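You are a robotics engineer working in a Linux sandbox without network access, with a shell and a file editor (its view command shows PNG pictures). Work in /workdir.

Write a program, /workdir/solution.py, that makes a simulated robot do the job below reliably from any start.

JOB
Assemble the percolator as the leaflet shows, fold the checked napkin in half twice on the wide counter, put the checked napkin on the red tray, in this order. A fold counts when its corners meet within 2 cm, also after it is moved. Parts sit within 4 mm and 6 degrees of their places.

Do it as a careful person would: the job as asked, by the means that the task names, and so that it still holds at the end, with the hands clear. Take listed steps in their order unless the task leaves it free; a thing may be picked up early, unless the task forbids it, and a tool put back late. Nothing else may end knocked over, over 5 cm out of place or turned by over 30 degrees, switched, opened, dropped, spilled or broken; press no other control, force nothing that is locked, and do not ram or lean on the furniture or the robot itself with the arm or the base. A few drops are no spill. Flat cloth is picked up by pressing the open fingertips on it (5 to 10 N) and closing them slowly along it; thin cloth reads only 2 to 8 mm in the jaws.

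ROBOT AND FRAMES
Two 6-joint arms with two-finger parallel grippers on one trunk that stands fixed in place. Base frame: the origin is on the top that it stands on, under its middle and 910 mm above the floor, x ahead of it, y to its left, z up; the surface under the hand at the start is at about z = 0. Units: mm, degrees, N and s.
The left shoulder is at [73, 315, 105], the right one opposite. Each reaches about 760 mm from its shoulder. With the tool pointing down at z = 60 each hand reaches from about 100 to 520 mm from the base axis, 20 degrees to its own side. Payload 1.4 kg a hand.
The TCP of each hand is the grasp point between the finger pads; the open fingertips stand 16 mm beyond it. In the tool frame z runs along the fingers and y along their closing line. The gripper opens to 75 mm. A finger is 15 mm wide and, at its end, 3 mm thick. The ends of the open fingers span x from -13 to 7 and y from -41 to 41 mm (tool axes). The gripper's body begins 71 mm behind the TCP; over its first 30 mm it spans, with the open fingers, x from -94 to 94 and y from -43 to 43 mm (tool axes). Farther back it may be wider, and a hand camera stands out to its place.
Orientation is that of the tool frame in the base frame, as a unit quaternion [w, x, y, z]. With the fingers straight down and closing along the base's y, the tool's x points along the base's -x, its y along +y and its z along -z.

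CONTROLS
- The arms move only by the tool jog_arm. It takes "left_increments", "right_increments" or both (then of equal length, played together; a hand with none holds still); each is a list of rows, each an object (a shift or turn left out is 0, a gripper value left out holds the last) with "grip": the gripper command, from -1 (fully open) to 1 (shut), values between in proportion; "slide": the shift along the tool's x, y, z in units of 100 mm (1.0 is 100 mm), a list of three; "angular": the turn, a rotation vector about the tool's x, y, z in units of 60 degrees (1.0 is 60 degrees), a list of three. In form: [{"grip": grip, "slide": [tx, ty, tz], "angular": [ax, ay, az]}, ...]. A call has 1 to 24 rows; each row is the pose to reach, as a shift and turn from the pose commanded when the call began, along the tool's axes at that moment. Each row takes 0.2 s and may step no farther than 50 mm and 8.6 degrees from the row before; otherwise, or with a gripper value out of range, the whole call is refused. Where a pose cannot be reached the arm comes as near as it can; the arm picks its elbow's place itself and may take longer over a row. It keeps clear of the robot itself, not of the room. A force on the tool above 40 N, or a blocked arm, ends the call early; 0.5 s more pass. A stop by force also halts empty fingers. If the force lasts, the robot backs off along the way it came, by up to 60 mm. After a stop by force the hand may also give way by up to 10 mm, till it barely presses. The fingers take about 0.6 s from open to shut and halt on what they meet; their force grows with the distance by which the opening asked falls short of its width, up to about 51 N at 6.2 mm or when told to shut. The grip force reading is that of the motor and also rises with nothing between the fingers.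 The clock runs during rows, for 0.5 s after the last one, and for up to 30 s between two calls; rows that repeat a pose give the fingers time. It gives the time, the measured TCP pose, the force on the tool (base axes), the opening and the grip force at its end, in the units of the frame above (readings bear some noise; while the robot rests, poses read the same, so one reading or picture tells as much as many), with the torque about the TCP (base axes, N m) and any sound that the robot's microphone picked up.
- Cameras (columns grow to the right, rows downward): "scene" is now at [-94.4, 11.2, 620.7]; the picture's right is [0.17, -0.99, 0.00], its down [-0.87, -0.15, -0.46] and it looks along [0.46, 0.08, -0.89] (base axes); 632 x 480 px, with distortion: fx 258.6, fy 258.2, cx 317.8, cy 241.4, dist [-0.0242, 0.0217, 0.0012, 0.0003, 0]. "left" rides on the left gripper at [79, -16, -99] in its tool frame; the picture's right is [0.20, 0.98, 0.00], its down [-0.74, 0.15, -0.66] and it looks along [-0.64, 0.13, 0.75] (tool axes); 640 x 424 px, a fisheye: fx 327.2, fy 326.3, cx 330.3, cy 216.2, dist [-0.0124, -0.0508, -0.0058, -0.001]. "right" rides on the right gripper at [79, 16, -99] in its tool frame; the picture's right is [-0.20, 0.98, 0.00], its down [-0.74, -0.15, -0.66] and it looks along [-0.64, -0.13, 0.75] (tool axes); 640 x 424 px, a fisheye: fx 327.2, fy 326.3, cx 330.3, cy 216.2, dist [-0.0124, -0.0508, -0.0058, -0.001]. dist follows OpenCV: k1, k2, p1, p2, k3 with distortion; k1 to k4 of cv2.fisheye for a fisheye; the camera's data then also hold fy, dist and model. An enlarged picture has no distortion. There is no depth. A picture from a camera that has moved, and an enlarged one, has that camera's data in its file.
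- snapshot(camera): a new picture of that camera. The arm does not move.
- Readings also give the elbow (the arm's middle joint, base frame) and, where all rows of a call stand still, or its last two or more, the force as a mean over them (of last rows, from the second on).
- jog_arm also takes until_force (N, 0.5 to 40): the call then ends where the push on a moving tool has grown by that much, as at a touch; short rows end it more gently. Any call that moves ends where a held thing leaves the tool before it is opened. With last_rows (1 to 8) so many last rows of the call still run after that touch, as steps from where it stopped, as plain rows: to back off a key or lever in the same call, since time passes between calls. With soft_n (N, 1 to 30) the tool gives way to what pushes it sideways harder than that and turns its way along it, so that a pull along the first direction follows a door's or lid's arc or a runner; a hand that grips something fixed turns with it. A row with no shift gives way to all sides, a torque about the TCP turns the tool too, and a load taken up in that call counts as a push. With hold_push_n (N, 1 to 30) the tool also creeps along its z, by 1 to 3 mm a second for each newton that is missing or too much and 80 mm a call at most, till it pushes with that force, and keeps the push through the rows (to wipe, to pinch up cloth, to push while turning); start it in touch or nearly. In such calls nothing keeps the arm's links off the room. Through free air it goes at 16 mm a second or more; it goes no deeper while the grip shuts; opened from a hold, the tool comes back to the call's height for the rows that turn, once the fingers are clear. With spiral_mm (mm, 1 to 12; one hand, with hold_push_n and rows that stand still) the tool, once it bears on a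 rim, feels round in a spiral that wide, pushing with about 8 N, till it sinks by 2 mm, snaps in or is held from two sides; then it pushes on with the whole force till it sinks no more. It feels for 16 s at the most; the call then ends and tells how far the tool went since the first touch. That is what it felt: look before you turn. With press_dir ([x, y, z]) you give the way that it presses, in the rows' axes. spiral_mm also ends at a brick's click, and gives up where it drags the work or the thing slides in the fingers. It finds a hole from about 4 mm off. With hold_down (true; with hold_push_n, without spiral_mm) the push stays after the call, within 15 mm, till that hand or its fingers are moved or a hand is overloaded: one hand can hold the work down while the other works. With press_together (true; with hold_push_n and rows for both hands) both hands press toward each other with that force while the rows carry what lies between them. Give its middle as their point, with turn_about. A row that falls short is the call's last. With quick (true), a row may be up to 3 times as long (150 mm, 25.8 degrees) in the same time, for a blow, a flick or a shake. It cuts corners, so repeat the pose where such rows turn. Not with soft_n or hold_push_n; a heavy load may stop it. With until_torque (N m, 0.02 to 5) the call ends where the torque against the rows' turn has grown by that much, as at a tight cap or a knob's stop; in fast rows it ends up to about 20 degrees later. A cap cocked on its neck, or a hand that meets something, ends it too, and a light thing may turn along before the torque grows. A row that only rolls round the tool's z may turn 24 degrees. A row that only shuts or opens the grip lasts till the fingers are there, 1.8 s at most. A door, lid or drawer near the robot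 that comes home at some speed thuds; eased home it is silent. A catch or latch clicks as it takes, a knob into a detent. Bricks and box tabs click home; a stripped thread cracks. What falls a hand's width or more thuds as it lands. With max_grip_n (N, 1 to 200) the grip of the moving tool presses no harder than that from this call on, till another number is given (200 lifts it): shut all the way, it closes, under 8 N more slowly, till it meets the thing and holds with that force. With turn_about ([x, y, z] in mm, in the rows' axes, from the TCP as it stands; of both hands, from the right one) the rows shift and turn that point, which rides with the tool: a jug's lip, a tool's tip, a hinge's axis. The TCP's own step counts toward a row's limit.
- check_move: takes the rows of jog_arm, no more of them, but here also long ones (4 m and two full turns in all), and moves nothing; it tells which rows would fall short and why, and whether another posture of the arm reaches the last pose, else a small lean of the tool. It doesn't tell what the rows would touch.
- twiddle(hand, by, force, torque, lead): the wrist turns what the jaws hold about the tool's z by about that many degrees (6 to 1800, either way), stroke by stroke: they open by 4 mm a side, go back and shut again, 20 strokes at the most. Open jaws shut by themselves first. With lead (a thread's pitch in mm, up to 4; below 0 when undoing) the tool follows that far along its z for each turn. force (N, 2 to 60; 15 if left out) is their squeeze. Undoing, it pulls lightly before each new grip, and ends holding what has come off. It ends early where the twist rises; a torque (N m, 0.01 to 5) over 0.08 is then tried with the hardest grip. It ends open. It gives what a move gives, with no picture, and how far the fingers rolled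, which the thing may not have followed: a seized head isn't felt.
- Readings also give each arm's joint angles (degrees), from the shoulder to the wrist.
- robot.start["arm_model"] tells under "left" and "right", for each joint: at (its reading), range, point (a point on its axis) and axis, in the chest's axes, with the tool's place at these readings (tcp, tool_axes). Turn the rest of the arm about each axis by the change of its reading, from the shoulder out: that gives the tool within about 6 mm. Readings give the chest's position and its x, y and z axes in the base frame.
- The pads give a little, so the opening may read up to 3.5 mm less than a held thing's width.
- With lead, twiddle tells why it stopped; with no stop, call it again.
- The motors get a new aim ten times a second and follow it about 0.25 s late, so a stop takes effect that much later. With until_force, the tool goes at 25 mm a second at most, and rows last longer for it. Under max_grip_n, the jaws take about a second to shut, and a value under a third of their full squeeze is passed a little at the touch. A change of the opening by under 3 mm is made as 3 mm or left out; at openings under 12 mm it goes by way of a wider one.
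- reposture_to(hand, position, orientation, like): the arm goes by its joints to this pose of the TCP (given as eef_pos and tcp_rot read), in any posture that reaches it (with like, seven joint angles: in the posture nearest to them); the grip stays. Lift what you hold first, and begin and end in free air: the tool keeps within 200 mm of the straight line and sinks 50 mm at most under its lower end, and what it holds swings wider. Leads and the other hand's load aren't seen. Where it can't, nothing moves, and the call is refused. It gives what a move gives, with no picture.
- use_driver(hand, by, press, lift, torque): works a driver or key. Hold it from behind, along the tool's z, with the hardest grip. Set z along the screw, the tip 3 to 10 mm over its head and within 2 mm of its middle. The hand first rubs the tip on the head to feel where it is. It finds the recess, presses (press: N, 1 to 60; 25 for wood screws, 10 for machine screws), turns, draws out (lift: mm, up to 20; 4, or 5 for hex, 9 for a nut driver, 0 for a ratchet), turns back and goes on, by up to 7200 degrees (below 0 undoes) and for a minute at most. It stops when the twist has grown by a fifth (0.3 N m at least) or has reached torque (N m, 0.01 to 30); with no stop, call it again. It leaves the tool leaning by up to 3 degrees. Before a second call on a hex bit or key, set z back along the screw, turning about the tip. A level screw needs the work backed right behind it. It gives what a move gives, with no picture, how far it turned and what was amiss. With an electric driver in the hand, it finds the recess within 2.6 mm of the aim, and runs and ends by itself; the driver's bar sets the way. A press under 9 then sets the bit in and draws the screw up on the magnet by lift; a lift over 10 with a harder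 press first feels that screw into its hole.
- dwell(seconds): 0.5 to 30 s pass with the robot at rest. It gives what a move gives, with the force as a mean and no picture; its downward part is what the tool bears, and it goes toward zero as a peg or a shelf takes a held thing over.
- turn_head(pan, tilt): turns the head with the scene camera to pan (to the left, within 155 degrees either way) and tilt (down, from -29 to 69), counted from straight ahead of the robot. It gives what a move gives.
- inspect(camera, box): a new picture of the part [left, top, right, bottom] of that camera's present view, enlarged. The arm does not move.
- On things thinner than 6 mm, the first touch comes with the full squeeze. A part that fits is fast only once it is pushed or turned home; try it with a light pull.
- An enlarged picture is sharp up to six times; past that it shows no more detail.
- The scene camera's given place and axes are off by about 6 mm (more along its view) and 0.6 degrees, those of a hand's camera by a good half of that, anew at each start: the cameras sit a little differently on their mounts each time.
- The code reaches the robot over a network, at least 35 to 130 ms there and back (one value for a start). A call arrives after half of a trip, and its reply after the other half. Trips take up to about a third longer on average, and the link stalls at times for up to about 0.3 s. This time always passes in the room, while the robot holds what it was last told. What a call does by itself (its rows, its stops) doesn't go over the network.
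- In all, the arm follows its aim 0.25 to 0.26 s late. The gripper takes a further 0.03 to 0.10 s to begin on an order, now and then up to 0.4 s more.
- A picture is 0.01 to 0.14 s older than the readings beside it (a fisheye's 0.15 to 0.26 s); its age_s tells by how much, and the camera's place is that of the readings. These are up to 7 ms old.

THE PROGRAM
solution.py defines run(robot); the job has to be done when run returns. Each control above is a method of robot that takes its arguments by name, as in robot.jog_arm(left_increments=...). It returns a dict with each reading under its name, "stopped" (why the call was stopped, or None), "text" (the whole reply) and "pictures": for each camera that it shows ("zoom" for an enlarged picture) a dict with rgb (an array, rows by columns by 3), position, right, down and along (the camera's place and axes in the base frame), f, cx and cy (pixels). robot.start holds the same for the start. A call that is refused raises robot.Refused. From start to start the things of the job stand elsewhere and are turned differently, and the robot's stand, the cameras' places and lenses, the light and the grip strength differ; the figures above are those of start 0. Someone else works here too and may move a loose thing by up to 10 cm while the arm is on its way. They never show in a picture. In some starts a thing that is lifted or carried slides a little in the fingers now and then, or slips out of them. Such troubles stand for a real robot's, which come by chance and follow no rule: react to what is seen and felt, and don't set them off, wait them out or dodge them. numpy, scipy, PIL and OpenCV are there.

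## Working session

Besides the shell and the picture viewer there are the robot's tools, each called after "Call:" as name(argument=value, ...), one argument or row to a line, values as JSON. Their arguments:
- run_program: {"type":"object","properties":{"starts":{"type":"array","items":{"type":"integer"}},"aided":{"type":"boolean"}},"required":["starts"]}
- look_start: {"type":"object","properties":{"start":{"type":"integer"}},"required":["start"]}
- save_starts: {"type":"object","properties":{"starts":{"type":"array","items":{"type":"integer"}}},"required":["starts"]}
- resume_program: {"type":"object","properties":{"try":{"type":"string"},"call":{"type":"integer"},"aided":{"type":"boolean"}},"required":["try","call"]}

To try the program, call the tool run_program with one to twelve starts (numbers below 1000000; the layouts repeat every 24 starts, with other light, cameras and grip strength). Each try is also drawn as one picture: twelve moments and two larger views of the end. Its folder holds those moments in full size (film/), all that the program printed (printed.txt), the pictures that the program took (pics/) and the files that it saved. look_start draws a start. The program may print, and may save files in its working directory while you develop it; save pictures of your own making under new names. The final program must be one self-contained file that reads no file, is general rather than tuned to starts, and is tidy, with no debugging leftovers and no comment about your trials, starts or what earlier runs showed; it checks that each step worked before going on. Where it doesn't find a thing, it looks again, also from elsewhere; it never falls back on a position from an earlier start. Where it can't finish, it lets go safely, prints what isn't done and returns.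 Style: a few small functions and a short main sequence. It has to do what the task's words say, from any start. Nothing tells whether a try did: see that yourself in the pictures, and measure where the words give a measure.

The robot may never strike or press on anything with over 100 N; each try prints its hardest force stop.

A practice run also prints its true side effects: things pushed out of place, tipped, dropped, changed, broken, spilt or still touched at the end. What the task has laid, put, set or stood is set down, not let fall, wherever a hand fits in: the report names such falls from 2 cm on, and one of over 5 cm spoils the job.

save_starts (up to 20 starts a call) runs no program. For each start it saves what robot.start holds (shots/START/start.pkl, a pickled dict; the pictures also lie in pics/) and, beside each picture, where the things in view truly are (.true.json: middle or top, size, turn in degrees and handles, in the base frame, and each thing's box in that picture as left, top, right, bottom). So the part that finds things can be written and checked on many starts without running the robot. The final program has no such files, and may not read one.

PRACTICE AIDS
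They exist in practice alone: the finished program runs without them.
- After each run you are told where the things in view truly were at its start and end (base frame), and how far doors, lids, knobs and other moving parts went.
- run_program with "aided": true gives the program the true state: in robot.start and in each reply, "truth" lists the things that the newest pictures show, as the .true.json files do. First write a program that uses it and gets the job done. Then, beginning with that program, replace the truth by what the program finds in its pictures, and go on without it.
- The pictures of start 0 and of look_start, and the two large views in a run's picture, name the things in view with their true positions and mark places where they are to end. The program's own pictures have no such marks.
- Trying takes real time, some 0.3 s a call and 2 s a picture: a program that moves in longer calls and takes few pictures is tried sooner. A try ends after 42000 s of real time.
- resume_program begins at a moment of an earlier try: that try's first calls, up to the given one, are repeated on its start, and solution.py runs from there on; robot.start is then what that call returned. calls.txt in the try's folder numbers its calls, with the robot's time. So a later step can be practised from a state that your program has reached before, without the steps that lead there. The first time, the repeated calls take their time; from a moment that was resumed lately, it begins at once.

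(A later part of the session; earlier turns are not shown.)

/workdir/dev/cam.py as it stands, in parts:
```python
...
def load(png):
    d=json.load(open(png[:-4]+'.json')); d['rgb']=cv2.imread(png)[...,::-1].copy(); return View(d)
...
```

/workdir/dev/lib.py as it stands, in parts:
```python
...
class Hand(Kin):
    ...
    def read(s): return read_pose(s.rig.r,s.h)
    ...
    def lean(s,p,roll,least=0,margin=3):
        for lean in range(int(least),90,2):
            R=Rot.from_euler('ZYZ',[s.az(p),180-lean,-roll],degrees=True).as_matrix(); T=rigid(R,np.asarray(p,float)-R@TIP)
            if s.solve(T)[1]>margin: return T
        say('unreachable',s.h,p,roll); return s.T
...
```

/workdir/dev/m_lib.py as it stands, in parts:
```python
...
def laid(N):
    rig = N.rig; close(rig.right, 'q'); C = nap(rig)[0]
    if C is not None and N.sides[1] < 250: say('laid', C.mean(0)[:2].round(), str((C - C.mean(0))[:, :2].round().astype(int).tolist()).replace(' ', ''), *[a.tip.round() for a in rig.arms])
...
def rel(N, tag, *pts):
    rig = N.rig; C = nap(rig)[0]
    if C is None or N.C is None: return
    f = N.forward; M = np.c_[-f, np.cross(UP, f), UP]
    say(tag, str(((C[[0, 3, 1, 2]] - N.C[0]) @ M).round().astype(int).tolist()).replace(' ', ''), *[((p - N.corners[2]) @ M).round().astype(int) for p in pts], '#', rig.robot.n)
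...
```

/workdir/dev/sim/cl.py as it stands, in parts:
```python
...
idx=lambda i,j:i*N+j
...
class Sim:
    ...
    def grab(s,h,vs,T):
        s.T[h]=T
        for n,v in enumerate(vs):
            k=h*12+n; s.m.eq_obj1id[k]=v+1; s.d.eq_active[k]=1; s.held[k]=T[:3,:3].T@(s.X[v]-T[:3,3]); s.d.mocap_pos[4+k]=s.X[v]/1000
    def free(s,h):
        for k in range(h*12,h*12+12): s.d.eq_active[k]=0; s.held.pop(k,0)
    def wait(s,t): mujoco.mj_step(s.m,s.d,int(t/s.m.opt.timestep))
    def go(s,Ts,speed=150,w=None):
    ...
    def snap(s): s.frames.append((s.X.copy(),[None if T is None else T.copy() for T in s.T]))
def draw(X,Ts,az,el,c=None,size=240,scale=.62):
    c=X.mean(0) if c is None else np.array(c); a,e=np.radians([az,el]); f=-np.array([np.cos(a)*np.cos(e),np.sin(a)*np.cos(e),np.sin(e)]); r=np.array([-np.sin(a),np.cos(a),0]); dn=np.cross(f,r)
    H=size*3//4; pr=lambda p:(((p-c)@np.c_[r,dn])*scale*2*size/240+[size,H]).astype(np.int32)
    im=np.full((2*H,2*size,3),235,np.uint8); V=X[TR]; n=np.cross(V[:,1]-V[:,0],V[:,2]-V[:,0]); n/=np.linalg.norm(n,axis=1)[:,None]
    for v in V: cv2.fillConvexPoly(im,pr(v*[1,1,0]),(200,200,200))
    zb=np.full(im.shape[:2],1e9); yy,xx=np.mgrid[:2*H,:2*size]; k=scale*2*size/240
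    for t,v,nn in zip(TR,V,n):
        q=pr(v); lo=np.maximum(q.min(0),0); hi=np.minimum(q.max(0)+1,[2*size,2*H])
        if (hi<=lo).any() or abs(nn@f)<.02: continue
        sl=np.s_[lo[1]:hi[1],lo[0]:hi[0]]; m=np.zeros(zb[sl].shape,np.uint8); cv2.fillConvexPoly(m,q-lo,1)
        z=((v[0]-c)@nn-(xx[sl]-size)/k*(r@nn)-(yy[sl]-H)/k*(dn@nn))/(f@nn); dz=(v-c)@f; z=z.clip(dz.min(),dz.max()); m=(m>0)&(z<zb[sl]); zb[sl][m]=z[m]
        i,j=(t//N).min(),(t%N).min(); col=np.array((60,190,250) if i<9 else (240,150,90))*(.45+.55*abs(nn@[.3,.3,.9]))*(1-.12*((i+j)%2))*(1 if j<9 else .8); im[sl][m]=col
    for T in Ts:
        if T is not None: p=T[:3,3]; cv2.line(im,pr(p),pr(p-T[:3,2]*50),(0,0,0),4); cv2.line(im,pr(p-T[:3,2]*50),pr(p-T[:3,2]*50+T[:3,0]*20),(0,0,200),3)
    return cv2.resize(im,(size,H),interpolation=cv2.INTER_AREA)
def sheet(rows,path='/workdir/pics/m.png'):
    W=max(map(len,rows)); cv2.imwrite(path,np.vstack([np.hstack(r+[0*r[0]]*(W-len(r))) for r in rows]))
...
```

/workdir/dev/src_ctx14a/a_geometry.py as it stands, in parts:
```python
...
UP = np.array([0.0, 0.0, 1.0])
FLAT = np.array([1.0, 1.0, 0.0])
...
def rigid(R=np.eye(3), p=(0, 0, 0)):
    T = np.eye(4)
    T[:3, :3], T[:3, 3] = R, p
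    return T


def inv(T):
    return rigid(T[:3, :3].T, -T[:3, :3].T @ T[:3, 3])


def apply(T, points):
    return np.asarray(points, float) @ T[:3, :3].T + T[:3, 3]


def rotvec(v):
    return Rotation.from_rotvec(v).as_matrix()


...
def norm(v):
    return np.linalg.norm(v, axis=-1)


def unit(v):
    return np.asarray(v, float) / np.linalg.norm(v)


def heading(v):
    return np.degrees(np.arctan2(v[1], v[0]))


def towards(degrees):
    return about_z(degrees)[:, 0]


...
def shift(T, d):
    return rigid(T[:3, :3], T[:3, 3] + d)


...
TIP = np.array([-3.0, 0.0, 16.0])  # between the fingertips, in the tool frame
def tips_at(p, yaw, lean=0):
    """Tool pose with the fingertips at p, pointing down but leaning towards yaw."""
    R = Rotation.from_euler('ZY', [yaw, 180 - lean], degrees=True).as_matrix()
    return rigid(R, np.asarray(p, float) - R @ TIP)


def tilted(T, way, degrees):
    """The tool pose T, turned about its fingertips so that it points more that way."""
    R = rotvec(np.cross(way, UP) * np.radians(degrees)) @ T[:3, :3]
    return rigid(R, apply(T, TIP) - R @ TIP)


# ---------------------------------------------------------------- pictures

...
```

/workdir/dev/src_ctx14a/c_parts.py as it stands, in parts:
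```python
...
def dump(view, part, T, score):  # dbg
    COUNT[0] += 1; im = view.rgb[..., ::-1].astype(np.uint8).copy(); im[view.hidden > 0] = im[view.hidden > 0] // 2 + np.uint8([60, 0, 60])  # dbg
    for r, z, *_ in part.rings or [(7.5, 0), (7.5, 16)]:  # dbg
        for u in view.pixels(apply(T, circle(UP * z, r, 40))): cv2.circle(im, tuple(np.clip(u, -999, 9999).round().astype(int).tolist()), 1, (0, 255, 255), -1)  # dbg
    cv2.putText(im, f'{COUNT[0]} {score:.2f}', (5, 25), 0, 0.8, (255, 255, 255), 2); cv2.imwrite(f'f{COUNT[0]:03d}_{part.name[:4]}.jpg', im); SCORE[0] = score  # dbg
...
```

View /workdir/pics/m.png

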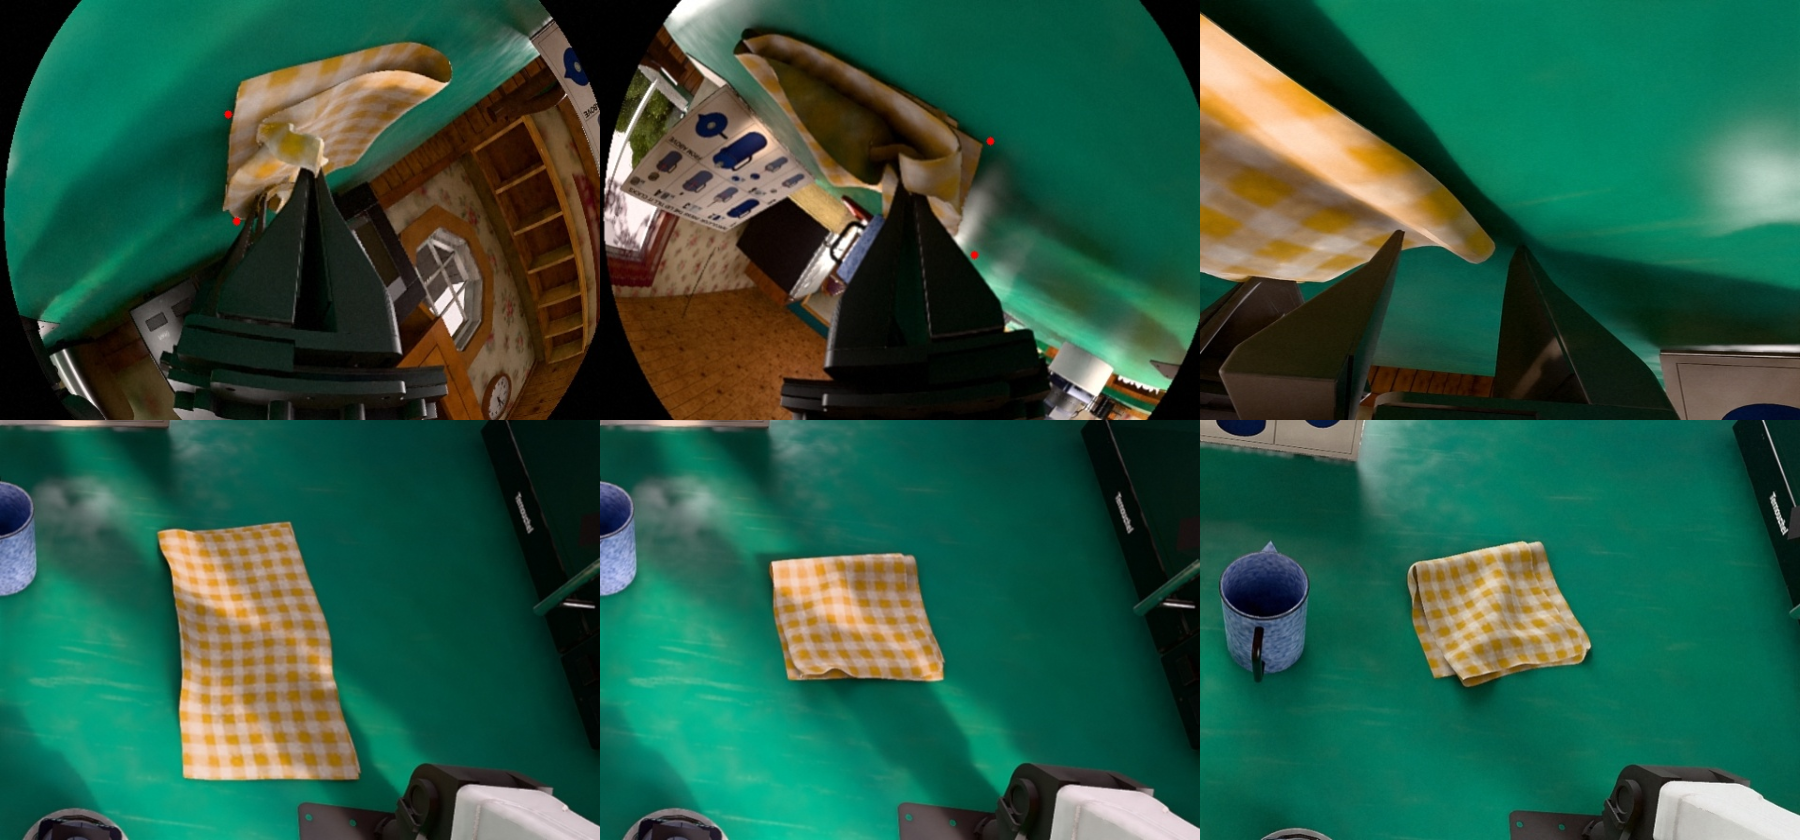

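```bash
cd /workdir/dev/sim && sed -i 's/col=np.array((60,190,250) if i<9 else (240,150,90))/col=np.array((60,190,250) if j<9 else (240,150,90))/; s/(1 if j<9 else .8)/(1 if i<9 else .8)/' cl.py && cat > fl.py <<'E'
from cl import *
import sys
from multiprocessing import Pool
src=open('../src/a_geometry.py').read(); exec(src[:src.index('# ---------------------------------------------------------------- pictures')])
def slanted(sg,p,f,lean,tilt,swing): yaw=heading(f)+swing; T=tilted(tips_at(p,yaw-90*sg,lean),towards(yaw),tilt); return rigid(T[:3,:3],p)
MODELS=[dict(Lb=8,skip=.09,shear=1,mu=.4,muc=.45),dict(Lb=12,skip=.08,mu=.5,muc=.55),dict(Lb=14,skip=.06,shear=.3,mu=.5,muc=.6),dict(Lb=8,skip=.1,mu=.35,muc=.4),dict(Lb=12,skip=.1,shear=3,mu=.3,muc=.35),dict(Lb=16,skip=.04,shear=1,mu=.6,muc=.7)]
def strip(k):
    s=Sim(seed=k,**MODELS[k%6]); P=s.P.reshape(N,N,3); X=P.copy(); r=np.random.default_rng(k); z=np.r_[1,16,12,3.2*np.ones(7)]
    for j in range(10,N):
        d=P[:,j]-P[:,j-1]; X[:,j]=X[:,j-1]+np.c_[d[:,0],-np.sqrt(np.maximum(d[:,1]**2-(z[j-9]-z[j-10])**2,1)),0*d[:,0]+z[j-9]-z[j-10]]
    s.d.qpos[:]=(X.reshape(-1,3)-s.P).ravel()/1000; s.wait(.4); return s
SG=(-1,1) # hand 0 right, 1 left
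def clamp(s,h,corner,stance,depth,inset=(0,0)):
    """pin line `depth` inside the corner along the closing line"""
    sg=SG[h]; f=towards(0); out=towards(stance[2]); p=corner*FLAT-out*depth-[inset[0],sg*inset[1],0]+UP*2; X=s.X; rel=X-p; a=rel@out; b=np.abs(rel@np.cross(UP,out))
    c=np.hypot(np.maximum(-a,0)*2,np.maximum(b-7,0)); J=np.arange(N*N)%N; vs=set()
    for m in (J<=9,J>=9): o=np.argsort(c+1e3*~m); vs|=set(o[:2])|set(v for v in o[:4] if c[v]<8)
    s.grab(h,list(vs),slanted(sg,p,f,stance[0],-90,stance[2])); Ts=[None,None]; Ts[h]=slanted(sg,p+UP*6,f,stance[0],0,stance[2]); s.go(Ts,120); return p
def lying(s): X=s.X; return [(X[idx(0,0)]+X[idx(0,18)])/2*FLAT,X[idx(0,9)]*FLAT]
def let_go(s,f,mode='old'):
    for h in (0,1): s.w[h]=4.5; s.free(h)
    up=lambda T:T[:3,1]*np.sign(T[2,1]); s.go([shift(T,17*up(T)) for T in s.T],60,w=38)
    s.go([shift(T,-25*unit(T[:3,2]*FLAT)+UP*10) for T in s.T],75); s.go([shift(T,-10*f+UP*50) for T in s.T],150); s.wait(.3)
def score(s):
    X=s.X; L=lying(s); a=unit(L[1]-L[0]); M=np.c_[np.cross(a,UP),a]; C=X[[idx(18,0),idx(18,18),idx(0,18),idx(0,0)]]
    return np.r_[norm(C[:,None]-C).max(),(C[0]-C[3])@M,(C[1]-C[2])@M,(X[idx(18,9)]-X[idx(0,9)])@M,heading(a)-90,X[:,2].max()]
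def flip(k,R=((0,0,-45),25),L=((25,0,40),25),lean=(30,30),laid=((16,16),(28,13)),first=[(0,50,0),(20,140,30)],tilt=40,fin=45,lay=[(90,140),(45,103),(20,67),(5,34),(0,15)],wide=0):
    s=strip(k); X=s.X; f=towards(0); r=np.random.default_rng(k)
    G=[clamp(s,h,c+r.normal(0,2,3),*a) for h,(c,a) in enumerate((((X[idx(18,0)]+X[idx(18,18)])/2,R),(X[idx(18,9)],L)))]; s.snap()
    for a,z,t in first: s.go([slanted(SG[h],G[h]+f*a+UP*z+[0,SG[h]*wide,0],f,lean[h],t,0) for h in (0,1)])
    s.snap()
    for a,z in lay:
        Ly=lying(s); ac=unit(Ly[1]-Ly[0]); f=np.cross(ac,UP)
        s.go([slanted(SG[h],Ly[h]+f*(a+laid[h][0])-ac*SG[h]*laid[h][1]+UP*z,f,lean[h],tilt if z>40 else fin,0) for h in (0,1)]); s.wait(.1)
        if z in (103,15): s.snap()
    let_go(s,f); s.snap(); return score(s),s.frames
def job(a): return a[0](a[1],**a[2])
def batch(fn,n=6,show=(),**k):
    with Pool(2) as p: res=p.map(job,[(fn,i,k) for i in range(n)])
    A=np.array([r[0] for r in res]); f=lambda v:' '.join(f'{x:.0f}' for x in v); print('max',f(A[:,0]),'| mean',f(A[:,1:].mean(0)),'| sd',f(A[:,1:].std(0)),flush=True)
    if show: sheet([[draw(*fr,-100,25,scale=.62 if j<2 else .85) for j,fr in enumerate(res[i][1])]+[draw(*res[i][1][-1],170,50,scale=.9)] for i in show])
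    return res
E
time python3 -c "
from fl import *
batch(flip,show=(0,1,2,3))"
```

```text
max 15 75 11 60 27 19 | mean 2 8 8 -5 8 -10 6 40 | sd 5 14 18 16 13 17 15 10
real	0m44.344s
user	1m24.465s
sys	0m0.104s
```

View /workdir/pics/m.png

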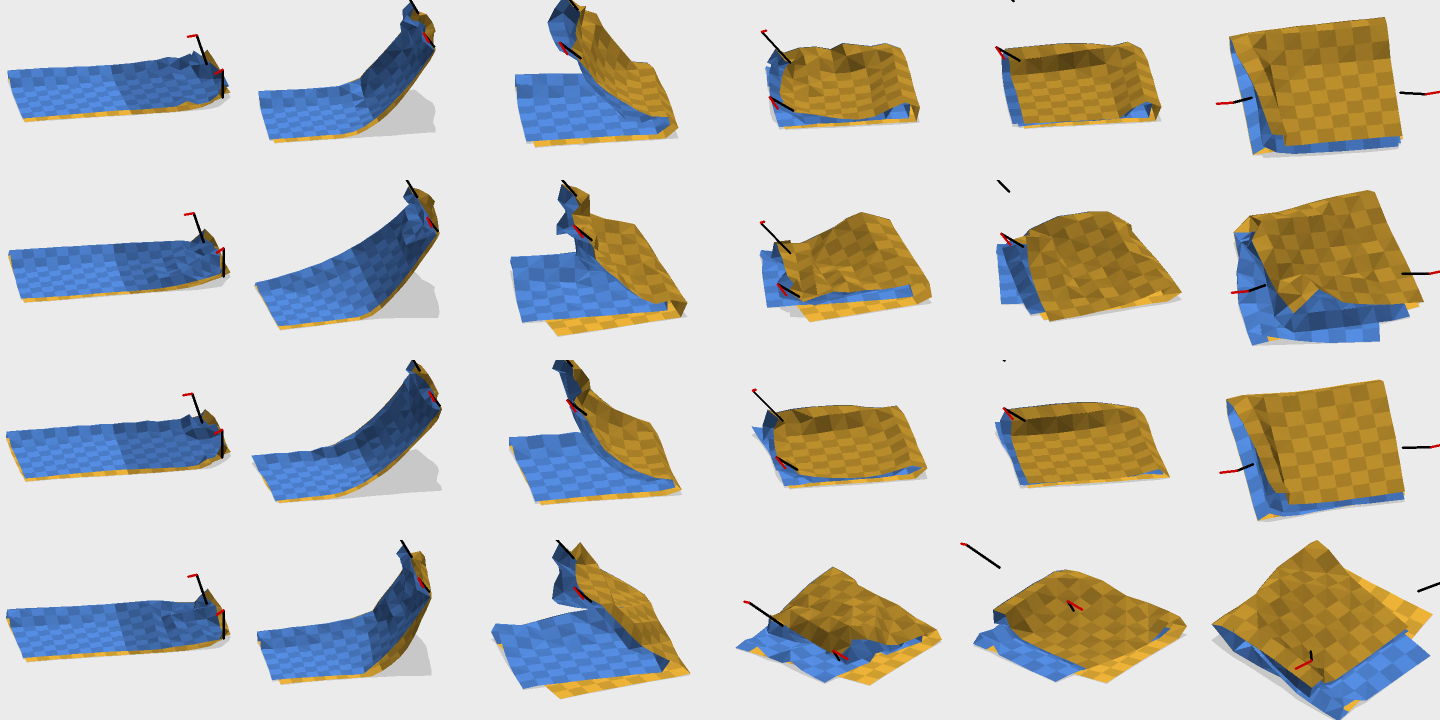

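```bash
cd /workdir/dev/sim && python3 - <<'E'
s=open('fl.py').read()
s=s.replace("dict(Lb=12,skip=.08,mu=.5,muc=.55)","dict(Lb=12,skip=.08,shear=2,mu=.5,muc=.55)").replace("dict(Lb=8,skip=.1,mu=.35,muc=.4)","dict(Lb=6,skip=.1,shear=.5,mu=.35,muc=.4)")
open('fl.py','w').write(s)
E
time python3 -c "
from fl import *
print([round(strip(k).X[:,2].max()) for k in range(6)])
batch(flip)
batch(flip,fin=65,tilt=60)
batch(flip,laid=((16,10),(20,5)))
batch(flip,R=((0,0,0),22,(0,10)),L=((25,0,0),22,(0,12)),laid=((22,10),(22,12)),show=(0,1,2))
batch(flip,R=((0,0,0),22,(0,10)),L=((25,0,0),22,(0,12)),laid=((22,10),(22,12)),fin=65,tilt=60)
batch(flip,R=((0,0,-85),20,(22,0)),lean=(46,30),laid=((24,25),(28,13)))
"
```

```text
[18, 18, 18, 19, 19, 17]
max 15 19 11 15 27 19 | mean 0 3 -4 4 1 -16 0 34 | sd 5 6 3 4 3 9 2 2
max 18 16 10 13 26 19 | mean -1 4 -3 6 2 -13 -0 34 | sd 3 6 1 5 2 8 2 4
max 26 26 22 29 34 26 | mean -9 6 -12 8 -5 -12 0 34 | sd 2 4 5 6 3 7 3 5
max 29 22 25 28 46 21 | mean -8 3 -3 -10 -6 -18 -4 35 | sd 4 7 10 7 3 7 5 5
max 30 18 21 31 49 18 | mean -8 1 1 -11 -7 -16 -5 32 | sd 3 2 10 11 2 6 6 5
max 20 21 18 21 23 25 | mean -1 2 -7 4 -0 -18 -3 35 | sd 4 2 5 3 4 4 6 4
real	4m17.318s
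user	8m13.587s
sys	0m0.411s
```

```bash
cd /workdir/dev/sim && cat >> fl.py <<'E'
def morph(s,targets,t=.25):
    A={k:s.held[k].copy() for k in targets}; n=int(t/.002)
    for i in range(1,n+1):
        for k,p in targets.items(): s.held[k]=A[k]+(p-A[k])*i/n; s.d.mocap_pos[4+k]=apply(s.T[k//12],s.held[k])/1000
        mujoco.mj_step(s.m,s.d)
def ridge(s,h,cols,row=9):
    """cols: (column, layer)"""
    X=s.X; p=np.mean([X[idx(row,j)] for j,_ in cols],0)*FLAT; T=slanted(SG[h],p,towards(0),0,0,0); vs=[(idx(row+i,j),i,l) for j,l in cols for i in (-1,0,1)]
    s.grab(h,[v for v,_,_ in vs],T)
    for th in (.5,1,1.5): morph(s,{h*12+n:apply(inv(T),[p[0]+i*(19*np.cos(th)+2*l*np.sin(th)),X[v][1],1+2.5*l+19*np.sin(th)*(i==0)]) for n,(v,i,l) in enumerate(vs)},.08)
    return p
def crease(k,R='ridge',L='ridge',tilt=(40,40),apart=4,top=181,lean=(0,0),end=13):
    s=strip(k); X=s.X; f=towards(0); r=np.random.default_rng(k)
    G=[ridge(s,0,[(1,0),(17,1)]) if R=='ridge' else ridge(s,0,[(0,0)]) if R=='bottom' else clamp(s,0,(X[idx(9,0)]+X[idx(9,18)])/2+r.normal(0,2,3),(0,0,-90),20),
       ridge(s,1,[(10,1)]) if L=='ridge' else ridge(s,1,[(9,0)]) if L=='crease' else clamp(s,1,X[idx(9,9)]+r.normal(0,2,3),(0,0,90),20)]; s.snap()
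    R0=[T[:3,:3] for T in s.T]
    def at(a,z,t): return [rigid(rotvec([0,-np.radians(t*tilt[h]),0])@rotvec([-SG[h]*np.radians(lean[h]),0,0])@R0[h],G[h]+[a,SG[h]*apart,z]) for h in (0,1)]
    s.go(at(0,70,0)); s.go(at(0,top,.7)); s.wait(.3); s.snap()
    for a,z in [(-20,161),(-65,141),(-105,109),(-196,20),(-206,end)]:
        s.go(at(a,z,1))
        if z in (109,end): s.snap()
    if min(tilt)>20 and 'side' not in (R,L): let_go(s,f)
    else: s.free(0); s.free(1); s.wait(.4)
    s.snap(); return score(s),s.frames
E
time python3 -c "
from fl import *
rows=[]
for k in (dict(),dict(R='bottom'),dict(R='side',L='side',tilt=(0,0)),dict(R='side',L='crease',tilt=(0,40))):
    res=batch(crease,4,**k); fr=res[0][1]; rows.append([draw(*f,-120,20) for f in fr]+[draw(*fr[-1],10,50,scale=.9)])
sheet(rows)
"
```

```text
max 29 29 38 23 | mean 1 -3 5 -8 11 -11 1 46 | sd 6 5 4 6 10 11 6 15
max 43 41 76 79 | mean 1 -2 18 -11 3 -3 -2 35 | sd 3 5 17 5 6 4 6 4
max 25 53 36 74 | mean 18 -10 21 -18 26 -21 1 36 | sd 18 8 28 11 3 20 9 6
max 20 22 26 29 | mean 9 2 16 8 5 -5 -1 36 | sd 5 4 5 5 4 4 3 3
real	1m13.180s
user	2m23.254s
sys	0m0.184s
```

View /workdir/pics/m.png

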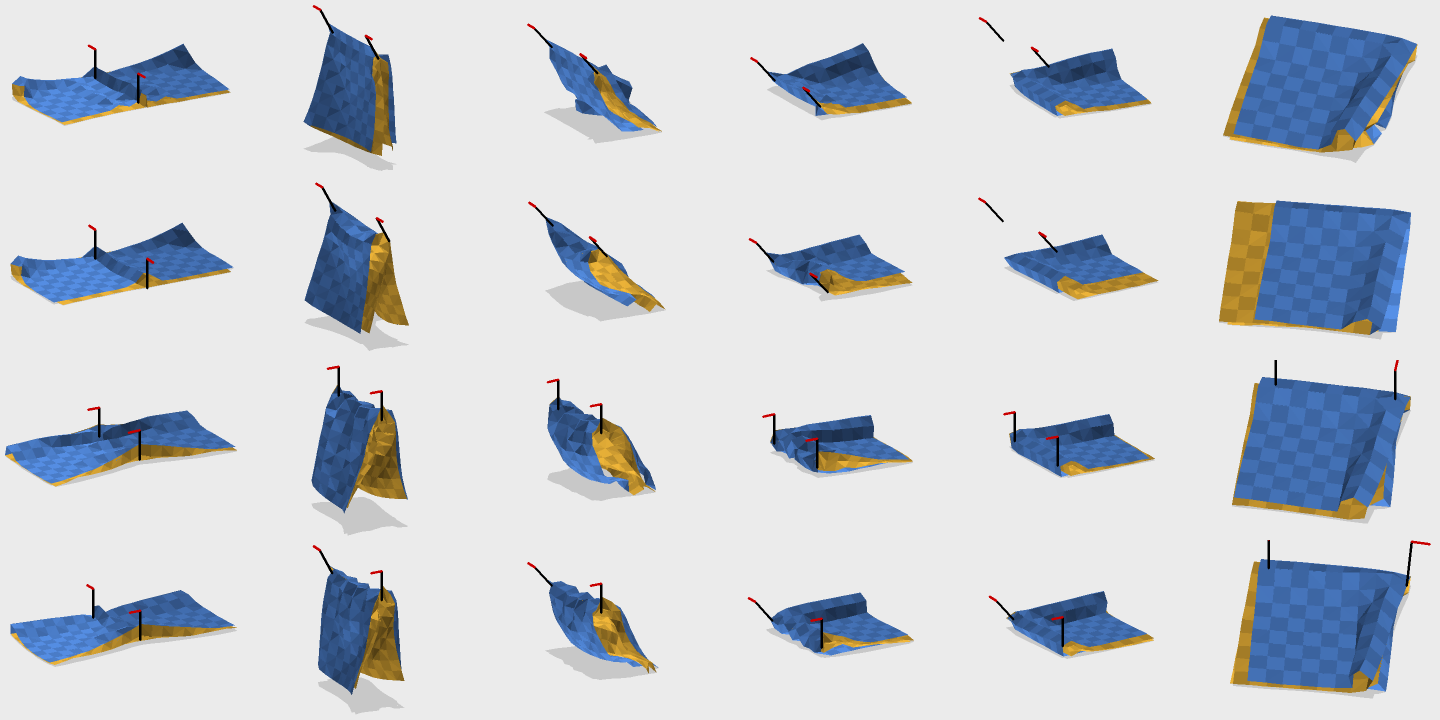

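```bash
cd /workdir/dev/sim && sed -i 's/def strip(k):/def strip(k,M=None):/; s/s=Sim(seed=k,\*\*MODELS\[k%6\])/s=Sim(seed=k,**(M or MODELS[k%6]))/' fl.py && cat > t2.py <<'E'
from fl import *
def rep(M):
    s=strip(0,M); X=s.X; f=towards(0); L0=lying(s)
    G=[clamp(s,0,(X[idx(18,0)]+X[idx(18,18)])/2,(0,0,-85),12,(22,0))]; s.go([slanted(-1,G[0]+[0,22,12],f,0,-45,-85),None]); G[0]=G[0]+[0,22,0]
    G+=[clamp(s,1,s.X[idx(18,9)],(25,0,40),25)]; G[1]=G[1]+[-5,-5,0]
    for a,z,t in [(-20,35,20),(-55,60,50),(-50,105,60),(0,140,60),(60,150,50)]: s.go([slanted(SG[h],G[h]+f*a+UP*z,f,(46,30)[h],t,0) for h in (0,1)],90)
    s.wait(.3); L=lying(s); s.snap(); out=[M,(L[0]-L0[0])[:2].round(),round(heading(L[1]-L[0])-90)]
    for a,z in [(120,145),(90,120),(45,95)]:
        Ly=lying(s); ac=unit(Ly[1]-Ly[0]); f=np.cross(ac,UP); s.go([slanted(SG[h],Ly[h]+f*(a+16)-ac*SG[h]*(30,0)[h]+UP*z,f,(46,30)[h],40,0) for h in (0,1)],100)
    s.wait(.2); s.snap(); L=lying(s); print(*out,(L[0]-L0[0])[:2].round(),round(heading(L[1]-L[0])-90)); return s.frames
Ms=[dict(Lb=8,skip=.09,shear=sh,mu=mu,muc=mu+.05,damp=12) for mu in (.2,.45) for sh in (.5,3,8)]
with Pool(2) as p: R=p.map(rep,Ms)
pickle.dump(R,open('r.pkl','wb'))
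E
time python3 t2.py | cut -c24-
```

```text
 'shear': 0.5, 'mu': 0.2, 'muc': 0.25, 'damp': 12} [166. -10.] 4 [165. -10.] 4
 'shear': 0.5, 'mu': 0.45, 'muc': 0.5, 'damp': 12} [150.  -5.] 2 [150.  -5.] 2
 'shear': 8, 'mu': 0.45, 'muc': 0.5, 'damp': 12} [159.   2.] 1 [161.   2.] 2
 'shear': 3, 'mu': 0.2, 'muc': 0.25, 'damp': 12} [166. -16.] 4 [167. -15.] 5
 'shear': 8, 'mu': 0.2, 'muc': 0.25, 'damp': 12} [171.   0.] 1 [175.   8.] 1
 'shear': 3, 'mu': 0.45, 'muc': 0.5, 'damp': 12} [156.   7.] -1 [157.   7.] -1
real	0m33.680s
user	1m6.062s
sys	0m0.065s
```

```bash
cd /workdir/dev/sim && cat >> fl.py <<'E'
def cam(X,T,h,size=(276,254)):
    sg=SG[h]; R=T[:3,:3]@np.array([[.2*sg,.98,0],[-.74,.15*sg,-.66],[-.64,.13*sg,.75]]).T; e=apply(T,np.array([79,-16*sg,-99])-TIP); c=(X-e)@R
    r=np.hypot(c[:,0],c[:,1]); t=np.arctan2(r,c[:,2]); uv=c[:,:2]*(t*(1-.0124*t**2-.05*t**4)/r)[:,None]*327+[330,216]; im=np.full((424,640,3),(110,150,0),np.uint8)
    V=X[TR]; n=np.cross(V[:,1]-V[:,0],V[:,2]-V[:,0]); n/=norm(n)[:,None]
    for k in np.argsort(-norm(V.mean(1)-e)):
        t=TR[k]; i,j=(t//N).min(),(t%N).min(); cv2.fillConvexPoly(im,uv[t].astype(np.int32),(np.array((60,190,250) if j<9 else (240,150,90))*(.45+.55*abs(n[k]@[.3,.3,.9]))*(1-.12*((i+j)%2))).tolist())
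    return cv2.resize(im[:,90:550],size,interpolation=cv2.INTER_AREA)
E
python3 -c "
from fl import *
R=pickle.load(open('r.pkl','rb'))
re=lambda n:cv2.resize(cv2.imread('/workdir/runs/115_start113/'+n)[:,90:550],(276,254))
sheet([[re(n)]+[cam(R[m][j][0],R[m][j][1][h],h) for m in (0,1,2,3)] for n,j,h in (('s061_L.jpg',0,1),('s076_L.jpg',1,1),('s077_R.jpg',1,0))])"
```

```text
(no output)
```

View /workdir/pics/m.png

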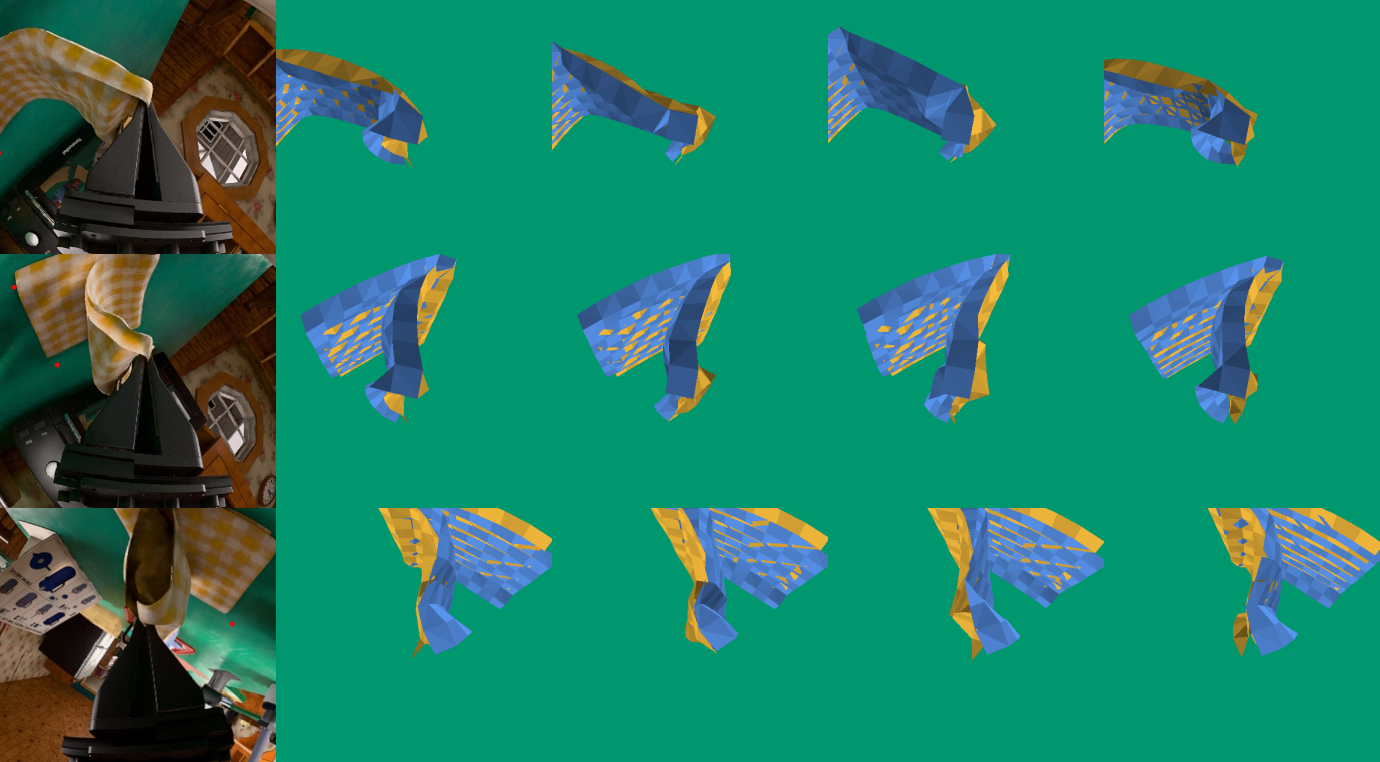

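```bash
cd /workdir/dev && cut -c1-260 m_k13.py | head -48; cd sim; cat > t3.py <<'E'
from fl import *
for M in (dict(Lb=8,skip=.09),dict(Lb=20),dict(Lb=30),dict(Lb=40)):
    s=Sim(shear=1,damp=12,**M); s.d.qpos[2::3]=.2; fix=np.repeat(np.arange(N*N)//N<=15,3); q=s.d.qpos.copy()
    for i in range(400): mujoco.mj_step(s.m,s.d); s.d.qpos[fix]=q[fix]; s.d.qvel[fix]=0
    print(M,(s.X[idx(18,9)]-s.X[idx(15,9)]).round())
E
python3 t3.py
```

```text
def roll(rig, arm, way, opening):
    rows = [jog_row(inv(arm.pose) @ shift(arm.pose, way * (opening - max(width, 8)) / 2), width) for width in (*range(opening, 12, -4), 0, 0, 0)]
    try:
        if not rig.jog({arm: rows}, hold_push_n=PRESS, press_dir=downward(arm)): rig.jaws(arm, 0, 0)
    except Trouble: rig.jaws(arm, 0, 0)

def save(rig, v, t): cv2.imwrite(f's{rig.robot.n:03d}_{t}.jpg', cv2.resize(v.rgb[..., ::-1].astype(np.uint8), (632, 480)))
def flip(self):
    rig, napkin = self.rig, self.napkin
    A, B = rig.right, rig.left; f = napkin.forward; left = np.cross(UP, f); W = 50; C0 = napkin.C; M = np.c_[f, -left, UP]
    D, K, KF, DF = napkin.corners; d = unit(f + left); pin = K + d * 34
    def rel(tag, *arms):
        C = nap(rig)[0]
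        say(tag, str(((C - D) @ M).round().astype(int).tolist()).replace(' ', ''), *[((a.tip - D) @ M).round() for a in arms], '#', rig.robot.n); return C
    T = slanted(A, pin - d * W / 2, f, 5, 0, 45)
    rig.go({A: A.swing(A.raised(slanted(A, pin, f, 5, 0, 20), 210))}, width=W); rig.go({A: A.raised(T, 110)}); napkin.check([A], .5); rig.go({A: A.raised(T, 45)}); napkin.check([A], .5)
    rig.settle({A: shift(T, UP * 20)}, step=25); rig.push(A, PRESS, 10, hold_down=True); rig.level([A], PRESS)
    roll(rig, A, d, W); say('A', A.width, '#', rig.robot.n); close(A, 'b')
    rig.go({A: shift(A.pose, UP * 40 + d * 8)}, step=10)
    for s, z in ((25, 65), (60, 95), (72, 108), (84, 120), (96, 132), (108, 144)):
        rig.settle({A: slanted(A, pin + d * s + UP * z, f, 30, 0, 20)}, 4, step=10); hand(A, 'a'); save(rig, rig.scene((190, 450), (D[1] - 190, D[1] + 50), (0, 100)), 's'); C = rel(f'{s},{z}') if s > 25 else nap(rig)[0]
        if C[[0, 3], 2].mean() > 42: break
    keep(rig); T = slanted(B, C[[0, 3]].mean(0) + M @ [20, 19, -13], f, 22, 35, 22); back = shift(T, -T[:3, 2] * 60)
    rig.go({B: B.swing(B.raised(back, 200))}, width=60); rig.settle({B: back}, step=25); close(B, 'c')
    rig.settle({B: T}, step=10); close(B, 'c'); rig.jaws(B, 45, 30, 15, 0, 0); close(B, 'd'); say('B', B.width); rel('held', A, B)
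    pins = {A: K + f * 24 + left * 24, B: D + f * 26 - left * 22}
    def through(origin, steps):
        poses = []
        for x, z, t in steps:
            points = {a: origin[a] + f * x + UP * z for a in rig.arms}
            st, room = plan_hands(points, f, {A: (35, t, 0), B: (25, t, 0)}, IN_AIR, napkin.posts)
            if room < 8: say('tight', *st.values(), room)
            poses.append({a: slanted(a, points[a], f, *st[a]) for a in points})
        rig.go({a: [P[a] for P in poses] for a in pins}, step=12)
    flap = napkin.sides[0] / 2 - 25
    through(pins, [(30, 100, 20), (10, 160, 20), (0, 235, 30)]); hand(B, 'e'); C = rel('up', A, B)
    moved = (C - C0)[[1, 2]].mean(0) * FLAT
    ends = {A: KF + moved - f * 24 + left * 24, B: DF + moved - f * 26 - left * 22}
    through(ends, [(-75, 150, 10), (-35, 70, 0), (-8, 25, -10), (3, 14, -10)]); close(B, 'g'); rel('down', A, B)
    self.let_go(f); napkin.look()
def run(robot):
    if robot.start['t'] > 1: rig = resume(robot); napkin = Napkin(rig); quiet(napkin.look); napkin.posts = posts(rig)
    else: rig, napkin = setup(robot)
    rig.on_cloth = True; F = Folding(napkin)
    try:
        if robot.start['t'] < 1: quiet(F.fold, (16, 16), 0, 50, 26); napkin.look(); F.turn(); keep(rig)
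        flip(F)
    except Trouble as t: say('FAILED', t)
{'Lb': 8, 'skip': 0.09} [  7.  -1. -58.]
{'Lb': 20} [  9.  -1. -57.]
{'Lb': 30} [ 27.  -1. -50.]
{'Lb': 40} [ 42.  -1. -37.]
```

```bash
cd /workdir/dev/sim; grep -hE '^[0-9]+,[0-9]+ ' ../../runs/083_*/out.txt | cut -c1-110 | head -12; cat > t3.py <<'E'
from fl import *
def t(M):
    s=strip(0,M); s.wait(.4); X=s.X.copy(); f=towards(0); out=[list(M.values())[:4],'hump',X.reshape(N,N,3)[9,8:14,2].round().astype(int),round(X[:,2].max())]
    p=clamp(s,1,X[idx(18,9)],(5,0,45),34); d=-towards(45); s.go([None,shift(s.T[1],UP*34+d*8)])
    for a,z in ((25,65),(60,95),(84,120)):
        s.go([None,slanted(1,p+d*a+UP*z,f,30,0,20)],100); s.wait(.3); out+=[(s.X-X)[[idx(18,0),idx(18,18)]].mean(0).round().astype(int)]
    print(*out,flush=True)
with Pool(2) as p: p.map(t,[dict(Lb=Lb,skip=sk,shear=sh,mu=.3,muc=.35,damp=12) for Lb,sk in ((8,.09),(28,.05),(35,.02),(42,0)) for sh in (1,8,0)],1)
E
python3 t3.py
```

```text
60,95 [[6,6,42],[337,13,1],[339,17,2],[15,26,56]] # 101
60,95 [[4,0,37],[337,3,1],[342,7,2],[11,8,41]] # 117
72,108 [[10,-6,48],[337,3,1],[342,7,2],[18,2,52]] # 120
60,95 [[1,-11,61],[327,-14,1],[329,-12,2],[9,0,67]] # 101
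60,95 [[-6,-4,36],[327,-3,1],[331,3,1],[1,10,45]] # 99
72,108 [[-1,-9,47],[327,-3,1],[331,3,1],[6,4,57]] # 102
[8, 0.09, 8, 0.3] hump [ 1  4 17  8  3  3] 19 [-6 -4 18] [-14 -13  35] [-30 -33  64]
[8, 0.09, 1, 0.3] hump [ 1  1 15  7  3  3] 19 [-5  0 11] [-26 -13  29] [-72 -10  36]
[8, 0.09, 0, 0.3] hump [ 1  6 18  8  3  3] 18 [-22  -3  21] [-74  27  21] [-83  41  27]
[28, 0.05, 1, 0.3] hump [ 1  1 12  6  4  3] 22 [-7 -3 21] [-22 -17  38] [-51 -36  57]
[28, 0.05, 8, 0.3] hump [ 1  3 13  8  4  3] 18 [-7 -9 27] [-18 -20  42] [-32 -34  65]
[28, 0.05, 0, 0.3] hump [ 1  5 17 12  5  3] 18 [-12 -10  25] [-22 -23  46] [-57 -55  83]
[35, 0.02, 1, 0.3] hump [ 1  1 10  5  5  3] 23 [-9 -4 24] [-25 -19  42] [-46 -36  62]
[35, 0.02, 8, 0.3] hump [1 1 3 3 3 3] 16 [-9 -9 25] [-30 -31  51] [-53 -50  76]
[35, 0.02, 0, 0.3] hump [ 1  5 15 12  6  3] 18 [-15 -14  32] [-42 -40  61] [-65 -58  85]
[42, 0, 1, 0.3] hump [ 1  1 10  6  6  3] 25 [-13  -9  32] [-32 -27  51] [-53 -43  70]
[42, 0, 0, 0.3] hump [1 6 6 4 3 3] 17 [-14 -14  30] [-38 -37  58] [-61 -55  82]
[42, 0, 8, 0.3] hump [1 1 3 3 3 3] 16 [-12 -11  27] [-31 -31  51] [-51 -48  73]
```

```bash
cd /workdir/dev/sim && python3 - <<'E'
import re
s=open('fl.py').read()
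s=re.sub(r'MODELS=.*\n',"MODELS=[dict(Lb=a,skip=b,shear=c,mu=d,muc=e,damp=14) for a,b,c,d,e in ((24,.07,8,.25,.35),(28,.06,0,.3,.45),(20,.08,4,.3,.35),(30,.07,8,.35,.45),(22,.05,0,.35,.5),(26,.09,5,.22,.35))]\n",s)
a=s.index('def flip('); b=s.index('def job(')
s=s[:a]+'''def flip(k,R=((0,0,-45),22),L=((25,0,40),25),lean=(30,30),laid=(18,16),lag=8,first=[(0,50,0),(20,140,30)],tilt=40,fin=45,lay=[(90,140),(45,103),(20,67),(5,34),(0,15)],wide=0,sw=(0,0),go=let_go):
    s=strip(k); X=s.X; f=towards(0); r=np.random.default_rng(k)
    G=[clamp(s,h,c+r.normal(0,2,3),*a) for h,(c,a) in enumerate((((X[idx(18,0)]+X[idx(18,18)])/2,R),(X[idx(18,9)],L)))]; W=G[1][1]-G[0][1]+wide
    for a,z,t in first: s.go([slanted(SG[h],G[h]+f*a+UP*z+[0,SG[h]*wide/2,0],f,lean[h],t,0) for h in (0,1)])
    s.snap()
    for a,z in lay:
        if z>40: Ly=lying(s); ac=unit(Ly[1]-Ly[0]); f=np.cross(ac,UP)
        s.go([slanted(SG[h],Ly[0]+f*(a+laid[0]+lag*h)+ac*(laid[1]+W*h)+UP*z,f,lean[h],tilt if z>40 else fin,sw[h]) for h in (0,1)]); s.wait(.05)
        if (a,z) in (lay[1],lay[-1]): s.snap()
    go(s,f); s.snap(); return score(s),s.frames
'''+s[b:]
s=s.replace("heading(a)-90,X[:,2].max()]","heading(a)-90,C[:,2].max()]")
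s=s.replace("print('max',f(A[:,0])","print(str(k).replace(' ','').replace(\"'\",'')[:90],'max',f(A[:,0])")
open('fl.py','w').write(s)
E
time python3 -c "
from fl import *
batch(flip,show=range(6))
batch(flip,wide=10,laid=(24,10))
"
```

```text
{} max 23 91 12 20 52 17 | mean -8 8 4 -5 -2 -2 6 5 | sd 18 11 13 22 9 11 6 2
{wide:10,laid:(24,10)} max 51 58 16 22 62 25 | mean 2 4 15 -8 4 -7 -1 5 | sd 15 9 13 19 10 10 9 2
real	1m3.897s
user	2m3.231s
sys	0m0.144s
```

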